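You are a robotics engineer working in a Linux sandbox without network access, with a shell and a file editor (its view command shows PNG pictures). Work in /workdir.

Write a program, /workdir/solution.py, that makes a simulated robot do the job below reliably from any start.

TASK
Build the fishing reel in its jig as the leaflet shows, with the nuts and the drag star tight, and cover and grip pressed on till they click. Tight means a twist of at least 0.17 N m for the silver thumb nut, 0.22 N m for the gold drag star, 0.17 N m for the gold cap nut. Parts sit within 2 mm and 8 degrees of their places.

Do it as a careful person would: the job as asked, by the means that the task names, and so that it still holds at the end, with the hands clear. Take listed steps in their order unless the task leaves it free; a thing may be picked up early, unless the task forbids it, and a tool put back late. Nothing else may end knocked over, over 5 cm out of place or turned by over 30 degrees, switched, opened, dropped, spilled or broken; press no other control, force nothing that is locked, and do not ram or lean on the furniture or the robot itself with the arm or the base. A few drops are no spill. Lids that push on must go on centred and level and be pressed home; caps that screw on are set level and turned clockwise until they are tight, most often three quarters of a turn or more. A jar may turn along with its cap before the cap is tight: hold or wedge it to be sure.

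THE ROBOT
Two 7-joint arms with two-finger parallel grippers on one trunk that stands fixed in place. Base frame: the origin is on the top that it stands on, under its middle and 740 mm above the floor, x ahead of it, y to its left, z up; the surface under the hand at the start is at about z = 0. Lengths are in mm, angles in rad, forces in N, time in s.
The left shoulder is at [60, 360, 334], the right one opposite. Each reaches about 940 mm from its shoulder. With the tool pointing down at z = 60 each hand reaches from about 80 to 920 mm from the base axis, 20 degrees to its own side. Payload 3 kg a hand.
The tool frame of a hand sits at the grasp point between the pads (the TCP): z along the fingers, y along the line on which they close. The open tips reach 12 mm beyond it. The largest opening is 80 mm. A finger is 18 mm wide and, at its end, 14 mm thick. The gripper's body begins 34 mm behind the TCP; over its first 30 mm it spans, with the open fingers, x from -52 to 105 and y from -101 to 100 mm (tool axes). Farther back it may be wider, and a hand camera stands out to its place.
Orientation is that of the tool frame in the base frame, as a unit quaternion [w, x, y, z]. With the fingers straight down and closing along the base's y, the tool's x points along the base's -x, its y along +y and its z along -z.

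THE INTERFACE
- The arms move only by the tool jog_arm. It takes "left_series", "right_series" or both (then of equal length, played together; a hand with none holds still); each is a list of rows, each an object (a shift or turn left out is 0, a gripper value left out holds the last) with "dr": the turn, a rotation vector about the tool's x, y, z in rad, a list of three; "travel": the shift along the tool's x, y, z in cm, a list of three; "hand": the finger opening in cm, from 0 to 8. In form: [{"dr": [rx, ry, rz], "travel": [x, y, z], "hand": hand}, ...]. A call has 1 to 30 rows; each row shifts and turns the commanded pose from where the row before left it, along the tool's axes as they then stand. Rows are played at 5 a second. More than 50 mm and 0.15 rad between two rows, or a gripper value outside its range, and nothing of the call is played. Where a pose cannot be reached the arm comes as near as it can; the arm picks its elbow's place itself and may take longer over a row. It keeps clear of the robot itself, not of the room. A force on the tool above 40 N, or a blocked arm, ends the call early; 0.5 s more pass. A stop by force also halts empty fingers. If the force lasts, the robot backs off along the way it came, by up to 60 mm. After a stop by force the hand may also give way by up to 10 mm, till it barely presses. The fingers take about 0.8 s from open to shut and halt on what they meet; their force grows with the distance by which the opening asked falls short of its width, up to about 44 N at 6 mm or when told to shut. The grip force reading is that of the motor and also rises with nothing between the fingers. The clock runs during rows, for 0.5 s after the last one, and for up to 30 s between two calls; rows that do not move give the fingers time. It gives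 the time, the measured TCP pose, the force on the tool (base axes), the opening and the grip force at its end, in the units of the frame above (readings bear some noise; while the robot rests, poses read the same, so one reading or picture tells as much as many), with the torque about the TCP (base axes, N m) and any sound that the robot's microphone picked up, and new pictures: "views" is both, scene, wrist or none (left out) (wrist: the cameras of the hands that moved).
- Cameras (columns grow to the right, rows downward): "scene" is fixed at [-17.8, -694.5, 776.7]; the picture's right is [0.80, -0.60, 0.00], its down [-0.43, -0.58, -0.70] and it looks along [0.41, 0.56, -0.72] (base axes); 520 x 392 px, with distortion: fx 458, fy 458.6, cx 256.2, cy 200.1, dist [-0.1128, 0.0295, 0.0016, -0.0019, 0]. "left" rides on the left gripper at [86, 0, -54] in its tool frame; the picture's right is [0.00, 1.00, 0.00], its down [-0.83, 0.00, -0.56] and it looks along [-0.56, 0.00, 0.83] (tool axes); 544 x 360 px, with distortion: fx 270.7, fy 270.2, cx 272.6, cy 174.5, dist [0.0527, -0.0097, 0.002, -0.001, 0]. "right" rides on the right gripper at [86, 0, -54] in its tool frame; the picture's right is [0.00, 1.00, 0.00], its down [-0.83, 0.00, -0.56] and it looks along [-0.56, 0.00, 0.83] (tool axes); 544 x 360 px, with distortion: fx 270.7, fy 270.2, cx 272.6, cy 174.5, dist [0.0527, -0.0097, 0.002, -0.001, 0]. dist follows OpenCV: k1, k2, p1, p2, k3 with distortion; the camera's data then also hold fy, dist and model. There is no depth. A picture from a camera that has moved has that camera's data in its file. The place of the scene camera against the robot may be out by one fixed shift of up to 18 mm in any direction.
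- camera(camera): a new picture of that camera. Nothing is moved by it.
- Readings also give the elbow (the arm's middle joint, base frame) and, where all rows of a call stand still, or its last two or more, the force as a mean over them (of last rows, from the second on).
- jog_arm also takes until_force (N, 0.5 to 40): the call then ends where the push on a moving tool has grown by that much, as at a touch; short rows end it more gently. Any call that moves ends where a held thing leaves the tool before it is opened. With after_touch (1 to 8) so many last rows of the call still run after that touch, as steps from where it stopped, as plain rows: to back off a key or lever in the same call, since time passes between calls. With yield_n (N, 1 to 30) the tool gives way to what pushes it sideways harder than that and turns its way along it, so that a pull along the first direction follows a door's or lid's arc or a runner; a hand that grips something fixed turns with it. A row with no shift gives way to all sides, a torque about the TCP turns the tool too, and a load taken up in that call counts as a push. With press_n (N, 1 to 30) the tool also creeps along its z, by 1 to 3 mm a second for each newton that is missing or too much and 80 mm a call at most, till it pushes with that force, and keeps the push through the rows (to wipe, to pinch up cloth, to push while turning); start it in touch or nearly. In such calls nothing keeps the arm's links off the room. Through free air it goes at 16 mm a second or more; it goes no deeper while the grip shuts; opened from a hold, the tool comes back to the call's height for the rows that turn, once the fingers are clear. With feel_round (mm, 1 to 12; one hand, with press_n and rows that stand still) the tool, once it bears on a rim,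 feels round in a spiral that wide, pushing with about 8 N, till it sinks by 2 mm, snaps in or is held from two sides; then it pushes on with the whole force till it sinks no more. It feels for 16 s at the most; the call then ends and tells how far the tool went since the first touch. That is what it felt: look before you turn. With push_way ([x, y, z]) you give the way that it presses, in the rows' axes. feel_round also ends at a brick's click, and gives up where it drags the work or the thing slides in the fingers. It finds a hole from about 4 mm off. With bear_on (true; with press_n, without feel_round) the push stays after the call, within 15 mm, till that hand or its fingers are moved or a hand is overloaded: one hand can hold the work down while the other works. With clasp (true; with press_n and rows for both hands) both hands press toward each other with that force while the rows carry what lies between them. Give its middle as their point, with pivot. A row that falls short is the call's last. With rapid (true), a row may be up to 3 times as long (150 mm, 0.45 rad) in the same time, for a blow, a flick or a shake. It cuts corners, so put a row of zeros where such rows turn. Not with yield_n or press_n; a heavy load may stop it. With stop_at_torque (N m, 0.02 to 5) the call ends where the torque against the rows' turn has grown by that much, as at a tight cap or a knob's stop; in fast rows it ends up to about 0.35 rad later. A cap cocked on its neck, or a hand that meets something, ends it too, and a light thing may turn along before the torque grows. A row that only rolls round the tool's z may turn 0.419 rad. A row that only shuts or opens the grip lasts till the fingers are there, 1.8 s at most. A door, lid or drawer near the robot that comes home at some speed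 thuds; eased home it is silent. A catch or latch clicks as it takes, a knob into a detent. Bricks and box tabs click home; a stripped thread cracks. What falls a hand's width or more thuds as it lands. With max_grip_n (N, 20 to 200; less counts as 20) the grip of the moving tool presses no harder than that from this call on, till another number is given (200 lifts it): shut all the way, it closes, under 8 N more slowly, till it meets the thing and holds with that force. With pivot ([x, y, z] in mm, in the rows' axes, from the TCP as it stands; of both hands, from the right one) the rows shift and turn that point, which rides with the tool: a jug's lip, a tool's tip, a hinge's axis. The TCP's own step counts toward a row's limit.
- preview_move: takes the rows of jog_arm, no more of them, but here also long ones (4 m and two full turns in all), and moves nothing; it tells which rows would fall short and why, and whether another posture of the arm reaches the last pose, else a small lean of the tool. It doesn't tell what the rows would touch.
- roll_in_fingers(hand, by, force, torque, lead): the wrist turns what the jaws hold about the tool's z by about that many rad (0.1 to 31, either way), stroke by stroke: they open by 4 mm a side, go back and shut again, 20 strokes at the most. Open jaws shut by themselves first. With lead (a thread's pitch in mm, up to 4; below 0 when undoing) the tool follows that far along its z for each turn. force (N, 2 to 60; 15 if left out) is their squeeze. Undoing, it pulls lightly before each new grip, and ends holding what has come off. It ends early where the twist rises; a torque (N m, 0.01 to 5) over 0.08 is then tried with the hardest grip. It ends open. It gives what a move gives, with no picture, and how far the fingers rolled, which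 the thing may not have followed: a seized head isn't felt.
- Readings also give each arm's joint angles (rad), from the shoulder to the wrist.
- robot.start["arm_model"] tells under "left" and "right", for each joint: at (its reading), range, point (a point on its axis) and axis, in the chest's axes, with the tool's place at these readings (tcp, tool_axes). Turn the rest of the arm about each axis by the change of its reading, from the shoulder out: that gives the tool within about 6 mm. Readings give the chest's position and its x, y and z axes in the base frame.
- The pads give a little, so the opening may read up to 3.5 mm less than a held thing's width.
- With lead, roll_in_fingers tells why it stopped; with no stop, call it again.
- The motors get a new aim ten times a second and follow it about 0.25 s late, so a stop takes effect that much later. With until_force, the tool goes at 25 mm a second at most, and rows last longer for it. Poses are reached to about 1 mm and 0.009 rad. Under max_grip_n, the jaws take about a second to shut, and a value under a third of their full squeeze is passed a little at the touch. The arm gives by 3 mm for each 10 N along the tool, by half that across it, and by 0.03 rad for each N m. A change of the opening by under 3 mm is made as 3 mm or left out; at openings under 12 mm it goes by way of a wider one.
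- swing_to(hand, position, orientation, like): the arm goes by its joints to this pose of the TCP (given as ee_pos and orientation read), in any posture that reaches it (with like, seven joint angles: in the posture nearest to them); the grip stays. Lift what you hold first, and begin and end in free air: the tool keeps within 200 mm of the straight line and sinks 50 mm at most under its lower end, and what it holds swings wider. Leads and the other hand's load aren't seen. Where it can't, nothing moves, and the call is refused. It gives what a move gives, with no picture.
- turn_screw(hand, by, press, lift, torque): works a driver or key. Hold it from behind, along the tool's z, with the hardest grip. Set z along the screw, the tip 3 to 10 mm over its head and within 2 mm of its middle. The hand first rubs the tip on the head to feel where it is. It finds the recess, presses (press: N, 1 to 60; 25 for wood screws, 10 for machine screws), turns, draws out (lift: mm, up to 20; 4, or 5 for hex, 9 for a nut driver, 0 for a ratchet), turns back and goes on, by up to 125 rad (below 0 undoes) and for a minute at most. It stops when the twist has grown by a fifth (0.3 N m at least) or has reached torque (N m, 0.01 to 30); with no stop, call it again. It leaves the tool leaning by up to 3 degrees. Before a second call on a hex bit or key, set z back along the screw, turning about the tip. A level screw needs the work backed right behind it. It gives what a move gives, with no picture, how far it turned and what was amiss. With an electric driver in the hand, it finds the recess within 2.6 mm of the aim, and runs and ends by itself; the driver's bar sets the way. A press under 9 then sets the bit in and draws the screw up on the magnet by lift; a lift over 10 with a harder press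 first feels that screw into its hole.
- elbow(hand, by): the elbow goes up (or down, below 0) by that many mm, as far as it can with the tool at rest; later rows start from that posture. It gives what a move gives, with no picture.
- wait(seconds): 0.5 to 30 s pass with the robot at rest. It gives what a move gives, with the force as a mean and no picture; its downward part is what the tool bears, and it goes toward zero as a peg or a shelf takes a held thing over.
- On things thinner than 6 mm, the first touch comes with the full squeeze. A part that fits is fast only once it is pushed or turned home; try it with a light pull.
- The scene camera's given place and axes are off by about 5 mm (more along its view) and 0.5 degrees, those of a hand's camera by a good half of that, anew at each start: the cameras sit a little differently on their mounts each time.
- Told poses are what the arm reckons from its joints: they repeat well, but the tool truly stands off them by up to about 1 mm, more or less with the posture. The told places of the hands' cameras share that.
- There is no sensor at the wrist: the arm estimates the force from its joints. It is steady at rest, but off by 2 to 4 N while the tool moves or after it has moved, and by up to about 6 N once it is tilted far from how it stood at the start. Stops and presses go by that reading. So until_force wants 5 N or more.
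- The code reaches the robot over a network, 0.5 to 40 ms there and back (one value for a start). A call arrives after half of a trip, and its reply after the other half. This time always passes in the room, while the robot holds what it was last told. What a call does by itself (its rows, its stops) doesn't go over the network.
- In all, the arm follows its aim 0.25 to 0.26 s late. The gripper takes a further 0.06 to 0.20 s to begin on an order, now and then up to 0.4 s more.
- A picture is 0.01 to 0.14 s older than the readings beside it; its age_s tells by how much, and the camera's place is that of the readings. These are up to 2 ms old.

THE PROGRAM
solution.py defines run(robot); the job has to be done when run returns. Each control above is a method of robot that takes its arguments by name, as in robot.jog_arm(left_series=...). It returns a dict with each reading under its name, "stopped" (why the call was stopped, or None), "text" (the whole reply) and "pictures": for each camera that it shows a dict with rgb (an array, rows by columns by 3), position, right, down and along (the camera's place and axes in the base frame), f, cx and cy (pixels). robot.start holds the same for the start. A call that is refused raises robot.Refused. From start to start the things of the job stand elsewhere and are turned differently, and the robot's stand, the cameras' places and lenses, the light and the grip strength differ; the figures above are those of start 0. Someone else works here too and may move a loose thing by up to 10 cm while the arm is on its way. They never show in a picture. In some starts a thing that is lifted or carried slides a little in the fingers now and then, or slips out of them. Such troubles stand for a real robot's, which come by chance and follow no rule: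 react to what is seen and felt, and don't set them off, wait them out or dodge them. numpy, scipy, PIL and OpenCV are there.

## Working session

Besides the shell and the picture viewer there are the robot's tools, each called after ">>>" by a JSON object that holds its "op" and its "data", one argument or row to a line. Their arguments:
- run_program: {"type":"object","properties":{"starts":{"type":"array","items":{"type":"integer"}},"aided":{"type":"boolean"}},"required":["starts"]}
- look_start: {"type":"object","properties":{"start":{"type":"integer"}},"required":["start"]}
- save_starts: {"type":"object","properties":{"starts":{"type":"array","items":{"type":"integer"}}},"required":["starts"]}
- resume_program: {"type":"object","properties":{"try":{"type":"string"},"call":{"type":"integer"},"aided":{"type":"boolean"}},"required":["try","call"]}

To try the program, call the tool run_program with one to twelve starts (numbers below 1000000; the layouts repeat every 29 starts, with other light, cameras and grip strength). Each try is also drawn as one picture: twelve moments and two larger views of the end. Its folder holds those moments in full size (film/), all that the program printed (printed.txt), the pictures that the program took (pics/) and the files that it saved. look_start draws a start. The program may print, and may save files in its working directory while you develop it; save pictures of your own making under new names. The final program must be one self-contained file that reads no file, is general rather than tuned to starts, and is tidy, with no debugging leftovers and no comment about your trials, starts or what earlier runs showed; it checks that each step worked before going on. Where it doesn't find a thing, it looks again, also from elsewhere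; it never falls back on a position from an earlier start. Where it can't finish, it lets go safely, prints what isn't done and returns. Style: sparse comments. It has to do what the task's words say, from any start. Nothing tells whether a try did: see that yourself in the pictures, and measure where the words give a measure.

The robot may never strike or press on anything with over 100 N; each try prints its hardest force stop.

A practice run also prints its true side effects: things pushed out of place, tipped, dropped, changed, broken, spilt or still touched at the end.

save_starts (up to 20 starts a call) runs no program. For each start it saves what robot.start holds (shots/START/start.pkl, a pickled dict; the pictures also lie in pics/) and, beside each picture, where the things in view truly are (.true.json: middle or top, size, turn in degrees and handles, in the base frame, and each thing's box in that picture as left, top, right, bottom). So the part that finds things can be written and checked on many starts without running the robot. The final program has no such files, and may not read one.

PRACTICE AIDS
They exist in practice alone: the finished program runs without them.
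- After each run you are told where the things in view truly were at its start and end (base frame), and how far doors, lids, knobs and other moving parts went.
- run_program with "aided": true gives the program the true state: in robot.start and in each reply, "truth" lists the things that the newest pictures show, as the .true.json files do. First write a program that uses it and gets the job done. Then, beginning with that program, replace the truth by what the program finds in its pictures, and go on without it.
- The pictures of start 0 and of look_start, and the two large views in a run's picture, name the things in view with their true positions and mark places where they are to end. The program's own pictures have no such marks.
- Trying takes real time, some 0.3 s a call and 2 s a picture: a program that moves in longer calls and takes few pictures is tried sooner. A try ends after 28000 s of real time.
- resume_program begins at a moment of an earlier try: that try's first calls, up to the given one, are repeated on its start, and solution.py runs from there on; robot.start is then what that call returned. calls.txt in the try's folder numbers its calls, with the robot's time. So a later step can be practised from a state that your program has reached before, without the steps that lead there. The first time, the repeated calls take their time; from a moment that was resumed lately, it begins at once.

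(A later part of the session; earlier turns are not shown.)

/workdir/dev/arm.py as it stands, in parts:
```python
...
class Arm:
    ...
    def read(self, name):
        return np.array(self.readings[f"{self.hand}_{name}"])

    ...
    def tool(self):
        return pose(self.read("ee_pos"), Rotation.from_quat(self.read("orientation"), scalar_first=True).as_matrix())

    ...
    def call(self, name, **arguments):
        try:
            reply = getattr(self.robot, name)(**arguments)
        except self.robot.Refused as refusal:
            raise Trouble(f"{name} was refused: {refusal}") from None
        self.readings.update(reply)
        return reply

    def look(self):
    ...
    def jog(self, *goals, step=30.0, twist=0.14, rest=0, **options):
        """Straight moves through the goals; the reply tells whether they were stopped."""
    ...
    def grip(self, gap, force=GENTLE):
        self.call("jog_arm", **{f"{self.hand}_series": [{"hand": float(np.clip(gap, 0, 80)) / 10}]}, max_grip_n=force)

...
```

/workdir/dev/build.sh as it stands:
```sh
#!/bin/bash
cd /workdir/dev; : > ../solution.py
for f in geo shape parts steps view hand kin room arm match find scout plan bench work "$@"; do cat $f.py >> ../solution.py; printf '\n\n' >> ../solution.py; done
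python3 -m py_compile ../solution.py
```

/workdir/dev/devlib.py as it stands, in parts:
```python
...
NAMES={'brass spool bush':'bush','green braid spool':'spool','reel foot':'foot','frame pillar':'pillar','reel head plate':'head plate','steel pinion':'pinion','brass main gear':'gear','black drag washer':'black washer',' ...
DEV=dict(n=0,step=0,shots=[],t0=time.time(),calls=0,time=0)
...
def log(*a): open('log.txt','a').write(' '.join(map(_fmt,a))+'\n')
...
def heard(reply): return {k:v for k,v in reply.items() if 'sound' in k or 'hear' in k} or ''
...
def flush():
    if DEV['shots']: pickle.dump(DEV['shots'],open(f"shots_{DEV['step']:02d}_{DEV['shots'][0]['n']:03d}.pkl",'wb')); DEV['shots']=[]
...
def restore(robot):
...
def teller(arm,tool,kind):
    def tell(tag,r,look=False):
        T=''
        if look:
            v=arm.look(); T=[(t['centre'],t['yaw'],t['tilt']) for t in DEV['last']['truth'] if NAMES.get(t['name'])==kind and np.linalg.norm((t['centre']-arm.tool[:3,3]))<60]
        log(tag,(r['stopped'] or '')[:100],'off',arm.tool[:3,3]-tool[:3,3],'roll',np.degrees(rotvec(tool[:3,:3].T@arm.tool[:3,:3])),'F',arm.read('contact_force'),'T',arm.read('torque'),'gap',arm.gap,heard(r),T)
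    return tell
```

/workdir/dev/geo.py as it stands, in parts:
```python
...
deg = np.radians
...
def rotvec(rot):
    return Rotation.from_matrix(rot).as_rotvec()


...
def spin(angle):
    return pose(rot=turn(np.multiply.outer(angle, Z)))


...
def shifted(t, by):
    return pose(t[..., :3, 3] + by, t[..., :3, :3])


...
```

>>> {"op": "resume_program", "data": {
  "try": "016_start2",
  "call": 427,
  "aided": true
}}

```text
start 2: the program ran to its end; ended at 824 s after 133 calls; force stops 0; side effects: boat nut0 is still touched; picture: runs/018_start2/film.png
truly, at the start (base frame, mm): brass spool bush middle [233.0, 311.0, 8.0], turned -142.0 degrees; green braid spool middle [503.0, 306.0, 46.0], turned -27.0 degrees; reel foot middle [352.0, 301.0, 23.0], turned 59.0 degrees; frame pillar middle [290.0, 242.0, 42.0], turned -89.0 degrees; frame pillar middle [291.0, 187.0, 42.0], turned -89.0 degrees; reel head plate middle [409.0, 152.0, 48.0], turned -89.0 degrees; steel pinion middle [146.0, -110.0, 6.0], turned 53.0 degrees; brass main gear middle [510.0, -441.0, 5.0], turned 46.0 degrees; black drag washer middle [350.0, -140.0, 19.0], turned -90.0 degrees; steel drag washer middle [350.0, -210.0, 20.0], turned -90.0 degrees; black drag washer middle [350.0, -280.0, 19.0], turned -90.0 degrees; flanged drag sleeve middle [185.0, -312.0, 9.0], turned 101.0 degrees; crank arm middle [433.0, -104.0, 25.0], turned -133.0 degrees; silver thumb nut middle [220.0, 126.0, 7.0], turned -68.0 degrees; silver thumb nut middle [332.0, 407.0, 17.0], turned 109.0 degrees; black gear cover middle [426.0, -5.0, 13.0], turned -144.0 degrees
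truly, at the end (base frame, mm): green braid spool middle [285.0, 1.0, 70.0], turned 150.0 degrees; reel foot middle [329.0, 0.0, 60.0], turned 90.0 degrees; frame pillar middle [271.0, 42.0, 60.0], turned 22.0 degrees; reel head plate middle [285.0, 1.0, 129.0], turned -91.0 degrees; steel pinion middle [146.0, -110.0, 6.0], turned 53.0 degrees; black drag washer middle [350.0, -280.0, 19.0], turned -90.0 degrees; flanged drag sleeve middle [185.0, -312.0, 9.0], turned 101.0 degrees; crank arm middle [433.0, -104.0, 25.0], turned -133.0 degrees; silver thumb nut middle [270.0, 42.0, 111.0], turned 74.0 degrees; silver thumb nut middle [332.0, 407.0, 17.0], turned 109.0 degrees; black gear cover middle [426.0, -5.0, 13.0], turned -144.0 degrees; gold drag star middle [291.0, -419.0, 16.0], turned -59.0 degrees; black crank grip middle [360.0, -335.0, 26.0], turned -121.0 degrees; reel tail plate middle [285.0, 0.0, 62.0], turned -91.0 degrees; parts board middle [362.0, 249.0, 17.0], turned -89.0 degrees; leaflet middle [589.0, 0.0, 133.0], turned -90.0 degrees
```

```bash
cd /workdir/runs/018_start2; grep -v -E "^(left_|chest|right_(elbow|joint|orient|finger|ee|contact)|time_s)" log.txt | cut -c1-260
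```

```text
resumed entry 6 427 680.00 680.10
down stopped in row 6 (right hand): the force on the tool changed by as much as was asked; the commanded  off (0.27 0.11 8.05) roll (-0.03 0.02 -0.16) F (0.40 1.10 1.30) T (-0.21 0.04 -0.08) gap 24.10  (((271.00 42.00 115.00) 93.00 0))
pre  off (0.27 0.21 7.95) roll (-0.03 0.02 -0.16) F (0.00 0.30 3.80) T (-0.23 0.05 -0.08) gap 24.10  
turn 0  off (1.07 0.01 7.55) roll (0.14 -0.27 80.47) F (2.10 0.00 3.10) T (-0.16 0.01 -0.28) gap 24.10  (((271.00 42.00 115.00) 13.00 0))
   regrip  off (0.47 -0.09 6.05) roll (0.08 0.21 -0.26) F (-0.90 1.10 -0.30) T (-0.26 -0.26 -0.13) gap 23.70  
turn 1  off (0.27 0.01 5.95) roll (0.11 0.18 80.11) F (0.30 0.60 0.40) T (-0.10 0.04 -0.17) gap 23.70  (((271.00 42.00 114.00) -67.00 0))
   regrip  off (0.17 0.01 5.55) roll (-0.19 -0.03 0.15) F (0.00 1.10 -0.40) T (-0.25 0.10 -0.06) gap 24.10  
turn 2  off (0.37 -0.29 5.15) roll (0.09 -0.10 80.00) F (-0.90 0.60 0.20) T (-0.16 -0.06 -0.19) gap 24.10  (((271.00 42.00 114.00) -147.00 0))
   regrip  off (-0.13 0.51 5.05) roll (-0.07 0.17 -0.01) F (-1.60 -0.80 -1.30) T (-0.06 -0.12 -0.21) gap 24.40  
turn 3 stopped in row 4 (right hand): the torque grew by the amount asked; the commanded pose is now the me off (0.37 0.51 4.95) roll (-0.01 0.13 39.64) F (-1.10 0.80 -0.80) T (-0.18 0.01 0.04) gap 24.40  (((271.00 42.00 114.00) 173.00 0))
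right_torque: [-0.18, 0.01, 0.04]
right joints allow a turn about the tool's z of: [2.443, -3.491]
stopped in row 4 (right hand): the torque grew by the amount asked; the commanded pose is now the measured one
   regrip stopped in row 4 (right hand): the torque grew by the amount asked; the commanded pose is now the me off (0.27 0.11 2.85) roll (-0.11 0.33 0.25) F (-0.80 1.80 -0.60) T (-0.39 -0.28 -0.14) gap 24.40  
turn 4  off (0.37 0.01 2.65) roll (0.14 -0.27 80.11) F (-1.00 1.00 -0.10) T (-0.21 0.08 -0.16) gap 24.10  (((271.00 42.00 114.00) 94.00 0))
   regrip  off (0.17 0.11 2.45) roll (0.18 0.16 -0.16) F (-0.90 0.10 -0.70) T (-0.09 0.10 -0.23) gap 24.10  
turn 5 stopped in row 4 (right hand): the torque grew by the amount asked; the commanded pose is now the me off (0.27 0.11 2.35) roll (0.22 0.14 22.35) F (-0.70 1.30 -1.10) T (-0.19 -0.12 -0.17) gap 24.10  (((271.00 42.00 114.00) 71.00 0))
right_torque: [-0.19, -0.12, -0.17]
right joints allow a turn about the tool's z of: [2.793, -3.142]
stopped in row 4 (right hand): the torque grew by the amount asked; the commanded pose is now the measured one
   regrip stopped in row 4 (right hand): the torque grew by the amount asked; the commanded pose is now the me off (0.17 0.21 1.35) roll (0.18 0.16 0.40) F (-0.60 0.50 -0.90) T (-0.26 0.00 -0.12) gap 24.40  
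turn 6  off (0.37 0.11 1.15) roll (-0.01 -0.03 80.33) F (-1.00 0.20 1.10) T (-0.26 -0.14 -0.03) gap 24.40  (((271.00 42.00 113.00) -9.00 0))
   regrip  off (0.17 0.21 0.55) roll (0.07 -0.04 0.25) F (-2.10 0.00 0.10) T (-0.17 -0.01 -0.26) gap 24.10  
turn 7 stopped in row 4 (right hand): the torque grew by the amount asked; the commanded pose is now the me off (0.27 0.21 0.35) roll (0.07 -0.18 36.79) F (-0.50 0.80 -0.70) T (-0.12 0.12 -0.22) gap 24.10  (((271.00 42.00 113.00) -45.00 0))
right_torque: [-0.12, 0.12, -0.22]
right joints allow a turn about the tool's z of: [2.443, -4.014]
stopped in row 4 (right hand): the torque grew by the amount asked; the commanded pose is now the measured one
   regrip stopped in row 4 (right hand): the torque grew by the amount asked; the commanded pose is now the me off (0.07 0.41 0.25) roll (-0.03 0.01 0.25) F (-0.40 1.00 0.60) T (-0.38 0.01 -0.21) gap 24.10  
turn 8 stopped in row 2 (right hand): the torque grew by the amount asked; the commanded pose is now the me off (0.07 0.41 0.25) roll (0.14 0.05 5.40) F (-1.30 1.60 -0.10) T (-0.41 -0.15 -0.18) gap 24.10  (((271.00 42.00 113.00) -50.00 0))
right_torque: [-0.41, -0.15, -0.18]
right joints allow a turn about the tool's z of: [3.142, -2.793]
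stopped in row 2 (right hand): the torque grew by the amount asked; the commanded pose is now the measured one
   regrip stopped in row 2 (right hand): the torque grew by the amount asked; the commanded pose is now the me off (0.07 0.41 0.15) roll (0.13 0.06 -0.01) F (-1.00 1.10 0.40) T (-0.23 -0.02 -0.16) gap 24.10  
turn 9 stopped in row 7 (right hand): the torque grew by the amount asked; the commanded pose is now the me off (0.57 0.41 -0.05) roll (0.03 -0.20 77.90) F (0.50 0.90 -0.20) T (-0.19 -0.02 -0.21) gap 24.10  (((271.00 42.00 113.00) -128.00 0))
right_torque: [-0.19, -0.02, -0.21]
right joints allow a turn about the tool's z of: [1.745, -4.712]
stopped in row 7 (right hand): the torque grew by the amount asked; the commanded pose is now the measured one
   regrip stopped in row 7 (right hand): the torque grew by the amount asked; the commanded pose is now the me off (0.27 -0.39 -0.25) roll (-0.06 0.43 -0.42) F (-0.40 0.40 -0.40) T (-0.13 0.09 -0.17) gap 24.10  
turn 10 stopped in row 4 (right hand): the torque grew by the amount asked; the commanded pose is now the me off (0.27 -0.39 -0.25) roll (-0.02 0.41 22.44) F (-0.50 1.00 -0.20) T (-0.31 0.10 -0.12) gap 24.10  (((271.00 42.00 113.00) -150.00 0))
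right_torque: [-0.31, 0.1, -0.12]
right joints allow a turn about the tool's z of: [2.793, -3.142]
stopped in row 4 (right hand): the torque grew by the amount asked; the commanded pose is now the measured one
   regrip stopped in row 4 (right hand): the torque grew by the amount asked; the commanded pose is now the me off (0.37 -0.29 -0.45) roll (0.13 0.06 -0.01) F (-1.40 1.20 0.10) T (-0.27 0.05 -0.23) gap 24.40  
turn 11 stopped in row 3 (right hand): the torque grew by the amount asked; the commanded pose is now the me off (0.37 -0.29 -0.45) roll (0.16 0.04 21.30) F (-1.60 1.00 0.90) T (-0.34 -0.11 -0.14) gap 24.40  (((271.00 42.00 113.00) -171.00 0))
right_torque: [-0.34, -0.11, -0.14]
right joints allow a turn about the tool's z of: [2.793, -3.142]
stopped in row 3 (right hand): the torque grew by the amount asked; the commanded pose is now the measured one
   regrip stopped in row 3 (right hand): the torque grew by the amount asked; the commanded pose is now the me off (0.17 0.01 0.15) roll (0.13 0.06 -0.16) F (-0.90 0.80 0.90) T (-0.24 -0.02 -0.14) gap 24.10  
turn 12 stopped in row 3 (right hand): the torque grew by the amount asked; the commanded pose is now the me off (0.27 0.11 0.15) roll (0.14 0.05 10.61) F (-0.30 0.60 -0.70) T (-0.17 0.11 -0.12) gap 24.10  (((271.00 42.00 113.00) 178.00 0))
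right_torque: [-0.17, 0.11, -0.12]
right joints allow a turn about the tool's z of: [2.967, -2.967]
stopped in row 3 (right hand): the torque grew by the amount asked; the commanded pose is now the measured one
   regrip stopped in row 3 (right hand): the torque grew by the amount asked; the commanded pose is now the me off (0.37 0.01 -0.05) roll (0.22 -0.00 -0.01) F (0.40 1.20 -0.30) T (-0.20 0.00 -0.32) gap 24.10  
turn 13 stopped in row 3 (right hand): the torque grew by the amount asked; the commanded pose is now the me off (0.37 0.11 -0.05) roll (0.05 -0.16 20.24) F (-2.20 1.70 0.10) T (-0.35 -0.26 -0.16) gap 24.10  (((271.00 42.00 113.00) 158.00 0))
right_torque: [-0.35, -0.26, -0.16]
right joints allow a turn about the tool's z of: [2.793, -3.142]
stopped in row 3 (right hand): the torque grew by the amount asked; the commanded pose is now the measured one
   regrip stopped in row 3 (right hand): the torque grew by the amount asked; the commanded pose is now the me off (-0.03 0.61 -0.45) roll (-0.09 -0.08 0.25) F (-1.60 1.20 -0.40) T (-0.26 -0.06 -0.17) gap 24.10  
turn 14  off (0.67 0.41 -0.55) roll (-0.01 -0.03 80.33) F (2.80 0.60 -0.30) T (-0.28 0.06 -0.03) gap 24.10  (((271.00 42.00 113.00) 77.00 0))
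   regrip  off (-0.13 0.41 0.15) roll (0.13 0.06 0.15) F (1.00 -0.20 -0.50) T (-0.06 0.03 -0.36) gap 24.40  
turn 15 stopped in row 3 (right hand): the torque grew by the amount asked; the commanded pose is now the me off (-0.03 0.41 0.15) roll (0.15 0.05 11.34) F (0.00 -0.50 -0.80) T (-0.09 0.07 -0.21) gap 24.40  (((271.00 42.00 113.00) 66.00 0))
right_torque: [-0.09, 0.07, -0.21]
right joints allow a turn about the tool's z of: [2.967, -3.491]
stopped in row 3 (right hand): the torque grew by the amount asked; the commanded pose is now the measured one
   regrip stopped in row 3 (right hand): the torque grew by the amount asked; the commanded pose is now the me off (-0.03 0.51 0.05) roll (0.03 0.11 -0.01) F (-0.50 1.50 -1.00) T (-0.20 0.00 -0.17) gap 24.10  
turn 16 stopped in row 7 (right hand): the torque grew by the amount asked; the commanded pose is now the me off (0.67 0.11 -0.25) roll (0.16 0.01 79.75) F (0.20 0.10 -0.20) T (-0.22 0.12 -0.08) gap 24.10  (((271.00 42.00 112.00) -14.00 0))
right_torque: [-0.22, 0.12, -0.08]
right joints allow a turn about the tool's z of: [1.745, -4.712]
stopped in row 7 (right hand): the torque grew by the amount asked; the commanded pose is now the measured one
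   regrip stopped in row 7 (right hand): the torque grew by the amount asked; the commanded pose is now the me off (-0.33 0.21 0.45) roll (-0.09 -0.08 -0.16) F (0.10 0.50 0.30) T (-0.16 0.17 -0.33) gap 24.40  
turn 17 stopped in row 3 (right hand): the torque grew by the amount asked; the commanded pose is now the me off (-0.43 0.11 0.45) roll (-0.07 -0.09 8.71) F (-1.80 -0.30 -0.40) T (-0.29 0.04 -0.08) gap 24.40  (((270.00 42.00 112.00) -23.00 0))
right_torque: [-0.29, 0.04, -0.08]
right joints allow a turn about the tool's z of: [2.967, -3.491]
stopped in row 3 (right hand): the torque grew by the amount asked; the commanded pose is now the measured one
   regrip stopped in row 3 (right hand): the torque grew by the amount asked; the commanded pose is now the me off (0.57 0.41 0.05) roll (-0.09 -0.08 -0.11) F (-0.70 0.30 -0.40) T (-0.13 -0.07 -0.09) gap 24.40  
turn 18  off (0.87 0.31 -0.25) roll (0.26 -0.05 80.11) F (1.90 1.10 0.50) T (-0.23 -0.02 -0.10) gap 24.10  (((271.00 43.00 112.00) -104.00 0))
   regrip  off (0.57 0.21 -0.15) roll (0.01 -0.14 -0.01) F (-0.50 0.10 -0.50) T (-0.03 -0.07 -0.13) gap 24.40  
turn 19 stopped in row 7 (right hand): the torque grew by the amount asked; the commanded pose is now the me off (0.67 0.11 -0.35) roll (0.17 -0.12 59.83) F (-0.30 0.80 0.10) T (-0.31 0.31 -0.20) gap 24.40  (((271.00 43.00 112.00) -164.00 0))
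right_torque: [-0.31, 0.31, -0.2]
right joints allow a turn about the tool's z of: [2.094, -4.363]
stopped in row 7 (right hand): the torque grew by the amount asked; the commanded pose is now the measured one
   regrip stopped in row 7 (right hand): the torque grew by the amount asked; the commanded pose is now the me off (0.17 0.41 -0.25) roll (-0.25 -0.13 0.31) F (-0.30 1.70 -1.40) T (-0.32 0.08 -0.23) gap 24.10  
turn 20  off (0.77 0.31 -0.45) roll (0.14 -0.27 80.33) F (2.00 0.30 -1.40) T (-0.21 -0.06 -0.17) gap 24.10  (((271.00 42.00 112.00) 117.00 0))
   regrip  off (0.07 0.21 -0.15) roll (0.01 -0.14 0.25) F (-0.10 1.80 0.50) T (-0.31 0.01 -0.09) gap 24.40  
turn 21  off (0.27 -0.29 -0.25) roll (-0.01 -0.04 80.73) F (2.10 -1.80 -2.90) T (0.10 0.10 -0.17) gap 24.40  (((270.00 42.00 112.00) 35.00 0))
   regrip  off (-0.23 -0.19 0.75) roll (-0.34 -0.07 0.41) F (-0.50 0.10 -0.30) T (-0.12 -0.12 -0.06) gap 24.40  
turn 22  off (0.07 -0.29 0.55) roll (0.11 0.18 80.58) F (-1.00 -1.80 0.00) T (-0.30 -0.01 -0.08) gap 24.40  (((270.00 42.00 111.00) -44.00 0))
   regrip  off (-0.13 -0.09 1.05) roll (-0.10 -0.34 0.40) F (-1.40 2.20 0.90) T (-0.36 -0.14 -0.03) gap 24.10  
turn 23  off (0.27 -0.19 0.85) roll (0.14 -0.27 80.47) F (2.80 1.30 -0.20) T (-0.26 0.05 -0.28) gap 24.10  (((271.00 42.00 111.00) -125.00 0))
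   regrip  off (0.17 0.31 1.25) roll (0.01 -0.14 0.31) F (-1.30 -0.60 0.50) T (-0.11 -0.18 -0.06) gap 24.10  
turn 24  off (0.37 -0.19 1.35) roll (0.09 -0.10 80.84) F (3.20 1.90 -1.10) T (-0.23 0.03 -0.36) gap 24.10  (((271.00 42.00 111.00) 155.00 0))
   regrip  off (-0.03 0.11 1.55) roll (-0.10 -0.34 0.15) F (-1.20 0.00 0.50) T (-0.18 -0.02 -0.05) gap 24.10  
turn 25  off (0.47 -0.09 1.65) roll (0.14 -0.27 80.33) F (2.70 1.40 -1.30) T (-0.16 0.07 -0.21) gap 24.10  (((270.00 42.00 111.00) 74.00 0))
   regrip  off (-0.53 0.31 2.15) roll (-0.10 -0.34 0.15) F (-1.30 0.80 0.30) T (-0.29 -0.15 -0.11) gap 24.40  
```

```bash
cd /workdir/dev; tail -2 ../runs/018_start2/calls.txt; cat > exp.py <<'E'
def run(robot):
    try:
        job,st=restore(robot); k=st['kw']; arm=k['plan'].arm; tool=k['tool']; tell=teller(arm,tool,'nut')
        arm.aim=arm.tool; base=shifted(tool,Z*0.5)
        for i in range(19):
            arm.grip(31); arm.jog(base,twist=0.4)
            t0=arm.readings['time_s']
            r=arm.call('roll_in_fingers',hand=arm.hand,by=1.45,force=20,torque=0.25,lead=1.0); arm.aim=arm.tool
            tell(f"roll {i} {r['fingers rolled']} {r['strokes']} {r['time_s']-t0:.0f}s",r,True)
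            if r['stopped']: log('  stopped at call',DEV['calls'])
    except Exception: log(traceback.format_exc())
    flush()
E
./build.sh devlib exp
```

```text
559 822.5 s jog_arm
560 823.7 s jog_arm
```

>>> {"op": "resume_program", "data": {
  "try": "018_start2",
  "call": 560,
  "aided": true
}}

```text
start 2: the program ran to its end; ended at 1065 s after 76 calls; force stops 0; side effects: none; picture: runs/019_start2/film.png
truly, at the start (base frame, mm): brass spool bush middle [233.0, 311.0, 8.0], turned -142.0 degrees; green braid spool middle [503.0, 306.0, 46.0], turned -27.0 degrees; reel foot middle [352.0, 301.0, 23.0], turned 59.0 degrees; frame pillar middle [290.0, 242.0, 42.0], turned -89.0 degrees; frame pillar middle [291.0, 187.0, 42.0], turned -89.0 degrees; reel head plate middle [409.0, 152.0, 48.0], turned -89.0 degrees; steel pinion middle [146.0, -110.0, 6.0], turned 53.0 degrees; brass main gear middle [510.0, -441.0, 5.0], turned 46.0 degrees; black drag washer middle [350.0, -140.0, 19.0], turned -90.0 degrees; steel drag washer middle [350.0, -210.0, 20.0], turned -90.0 degrees; black drag washer middle [350.0, -280.0, 19.0], turned -90.0 degrees; flanged drag sleeve middle [185.0, -312.0, 9.0], turned 101.0 degrees; crank arm middle [433.0, -104.0, 25.0], turned -133.0 degrees; silver thumb nut middle [220.0, 126.0, 7.0], turned -68.0 degrees; silver thumb nut middle [332.0, 407.0, 17.0], turned 109.0 degrees; black gear cover middle [426.0, -5.0, 13.0], turned -144.0 degrees
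truly, at the end (base frame, mm): green braid spool middle [285.0, 0.0, 70.0], turned 149.0 degrees; reel foot middle [329.0, -1.0, 60.0], turned 88.0 degrees; frame pillar middle [272.0, 43.0, 60.0], turned 21.0 degrees; frame pillar middle [268.0, -40.0, 60.0], turned -18.0 degrees; reel head plate middle [285.0, 1.0, 129.0], turned -93.0 degrees; steel pinion middle [146.0, -110.0, 6.0], turned 53.0 degrees; black drag washer middle [350.0, -280.0, 19.0], turned -90.0 degrees; flanged drag sleeve middle [185.0, -312.0, 9.0], turned 101.0 degrees; crank arm middle [433.0, -104.0, 25.0], turned -133.0 degrees; silver thumb nut middle [272.0, 43.0, 109.0], turned 79.0 degrees; silver thumb nut middle [332.0, 407.0, 17.0], turned 109.0 degrees; black gear cover middle [426.0, -5.0, 13.0], turned -144.0 degrees; gold drag star middle [291.0, -419.0, 16.0], turned -59.0 degrees; black crank grip middle [360.0, -335.0, 26.0], turned -121.0 degrees; reel tail plate middle [285.0, 1.0, 62.0], turned -93.0 degrees; parts board middle [362.0, 249.0, 17.0], turned -89.0 degrees
```

```bash
cd /workdir/runs/019_start2; cat log.txt | cut -c1-260
```

```text
resumed entry 6 427 680.00 823.70
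roll 0 1.449 2 7s  off (0.27 0.01 0.75) roll (0.18 0.28 83.26) F (-1.90 0.80 0.30) T (-0.29 -0.17 -0.18) gap 38.50  (((271.00 42.00 110.00) -9.00 0))
roll 1 1.449 2 7s  off (0.67 -0.09 -0.05) roll (0.31 -0.23 82.90) F (-1.60 1.10 0.90) T (-0.23 -0.20 -0.31) gap 38.50  (((271.00 42.00 110.00) -92.00 0))
roll 2 1.449 2 7s  off (0.47 -0.19 0.45) roll (-0.23 0.09 83.12) F (-1.10 0.00 -0.60) T (-0.33 -0.08 -0.17) gap 38.10  (((271.00 42.00 110.00) -176.00 0))
roll 3 1.449 2 7s  off (-0.63 -0.19 0.05) roll (-0.01 -0.04 83.01) F (-0.10 0.70 0.40) T (-0.19 0.13 -0.18) gap 38.10  (((271.00 42.00 110.00) 101.00 0))
roll 4 1.449 2 7s  off (0.67 -0.09 0.45) roll (0.05 0.07 83.48) F (-0.50 0.00 0.00) T (-0.02 0.01 -0.24) gap 38.10  (((271.00 43.00 110.00) 17.00 0))
roll 5 1.449 2 7s  off (0.37 -0.19 0.35) roll (-0.01 -0.04 83.01) F (-0.60 1.70 -0.10) T (-0.39 -0.04 -0.26) gap 38.10  (((271.00 42.00 109.00) -66.00 0))
roll 6 1.449 2 7s  off (0.67 0.01 0.05) roll (0.03 -0.21 83.01) F (-1.00 1.30 -1.30) T (-0.21 -0.04 -0.35) gap 38.50  (((271.00 42.00 109.00) -149.00 0))
roll 7 1.449 2 7s  off (0.27 -0.29 -0.25) roll (-0.23 0.09 82.90) F (-0.20 0.00 -0.60) T (-0.25 0.09 -0.14) gap 38.50  (((270.00 42.00 109.00) 128.00 0))
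roll 8 1.449 2 9s  off (1.07 0.11 0.25) roll (0.27 -0.06 83.12) F (0.00 0.70 0.00) T (-0.20 0.04 -0.07) gap 38.50  (((271.00 42.00 109.00) 84.00 0))
roll 9 1.449 2 17s  off (0.87 -0.09 0.85) roll (-0.31 0.02 56.24) F (-1.70 0.00 -1.30) T (-0.19 -0.16 0.02) gap 38.10  (((271.00 42.00 109.00) 83.00 0))
roll 10 1.449 2 9s  off (1.27 0.51 0.65) roll (0.29 0.22 83.01) F (-1.90 0.10 0.50) T (-0.14 -0.33 -0.34) gap 38.50  (((271.00 42.00 109.00) 82.00 0))
roll 11 1.449 2 8s  off (1.17 -0.89 0.35) roll (0.05 0.07 83.52) F (-0.50 0.20 -1.10) T (-0.19 -0.01 -0.13) gap 38.50  (((272.00 43.00 109.00) 81.00 0))
roll 12 1.449 2 8s  off (1.77 0.81 0.25) roll (0.03 -0.21 83.01) F (-0.90 0.90 -1.70) T (-0.39 0.07 -0.18) gap 38.50  (((272.00 43.00 109.00) 80.00 0))
roll 13 1.449 3 15s  off (1.47 0.21 0.35) roll (-0.17 0.20 82.03) F (-0.60 -0.10 0.00) T (-0.37 0.09 -0.14) gap 38.50  (((272.00 43.00 109.00) 80.00 0))
roll 14 1.449 3 16s  off (1.37 0.21 -0.05) roll (-0.06 0.13 82.18) F (-1.20 1.80 -0.80) T (-0.14 -0.04 -0.24) gap 38.50  (((272.00 43.00 109.00) 79.00 0))
roll 15 1.449 2 8s  off (1.47 0.51 0.75) roll (0.03 -0.21 83.37) F (-1.80 1.30 -0.40) T (-0.25 -0.11 -0.41) gap 38.50  (((272.00 43.00 109.00) 79.00 0))
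roll 16 0.559 2 14s the twist at the wrist rose to the torque asked for off (0.67 0.21 0.75) roll (0.22 -0.13 31.52) F (0.80 2.30 -1.00) T (-0.49 0.24 -0.20) gap 38.10  (((271.00 43.00 109.00) 80.00 0))
  stopped at call 495
roll 17 1.449 2 17s  off (1.17 0.71 -0.05) roll (0.28 0.10 52.32) F (-0.70 -0.10 -1.70) T (-0.17 0.01 -0.20) gap 38.10  (((271.00 43.00 109.00) 79.00 0))
roll 18 0.628 2 13s the twist at the wrist rose to the torque asked for off (1.17 0.71 0.35) roll (0.01 -0.28 35.00) F (-1.00 1.70 -1.50) T (-0.17 0.06 -0.11) gap 38.10  (((272.00 43.00 109.00) 79.00 0))
  stopped at call 503
```

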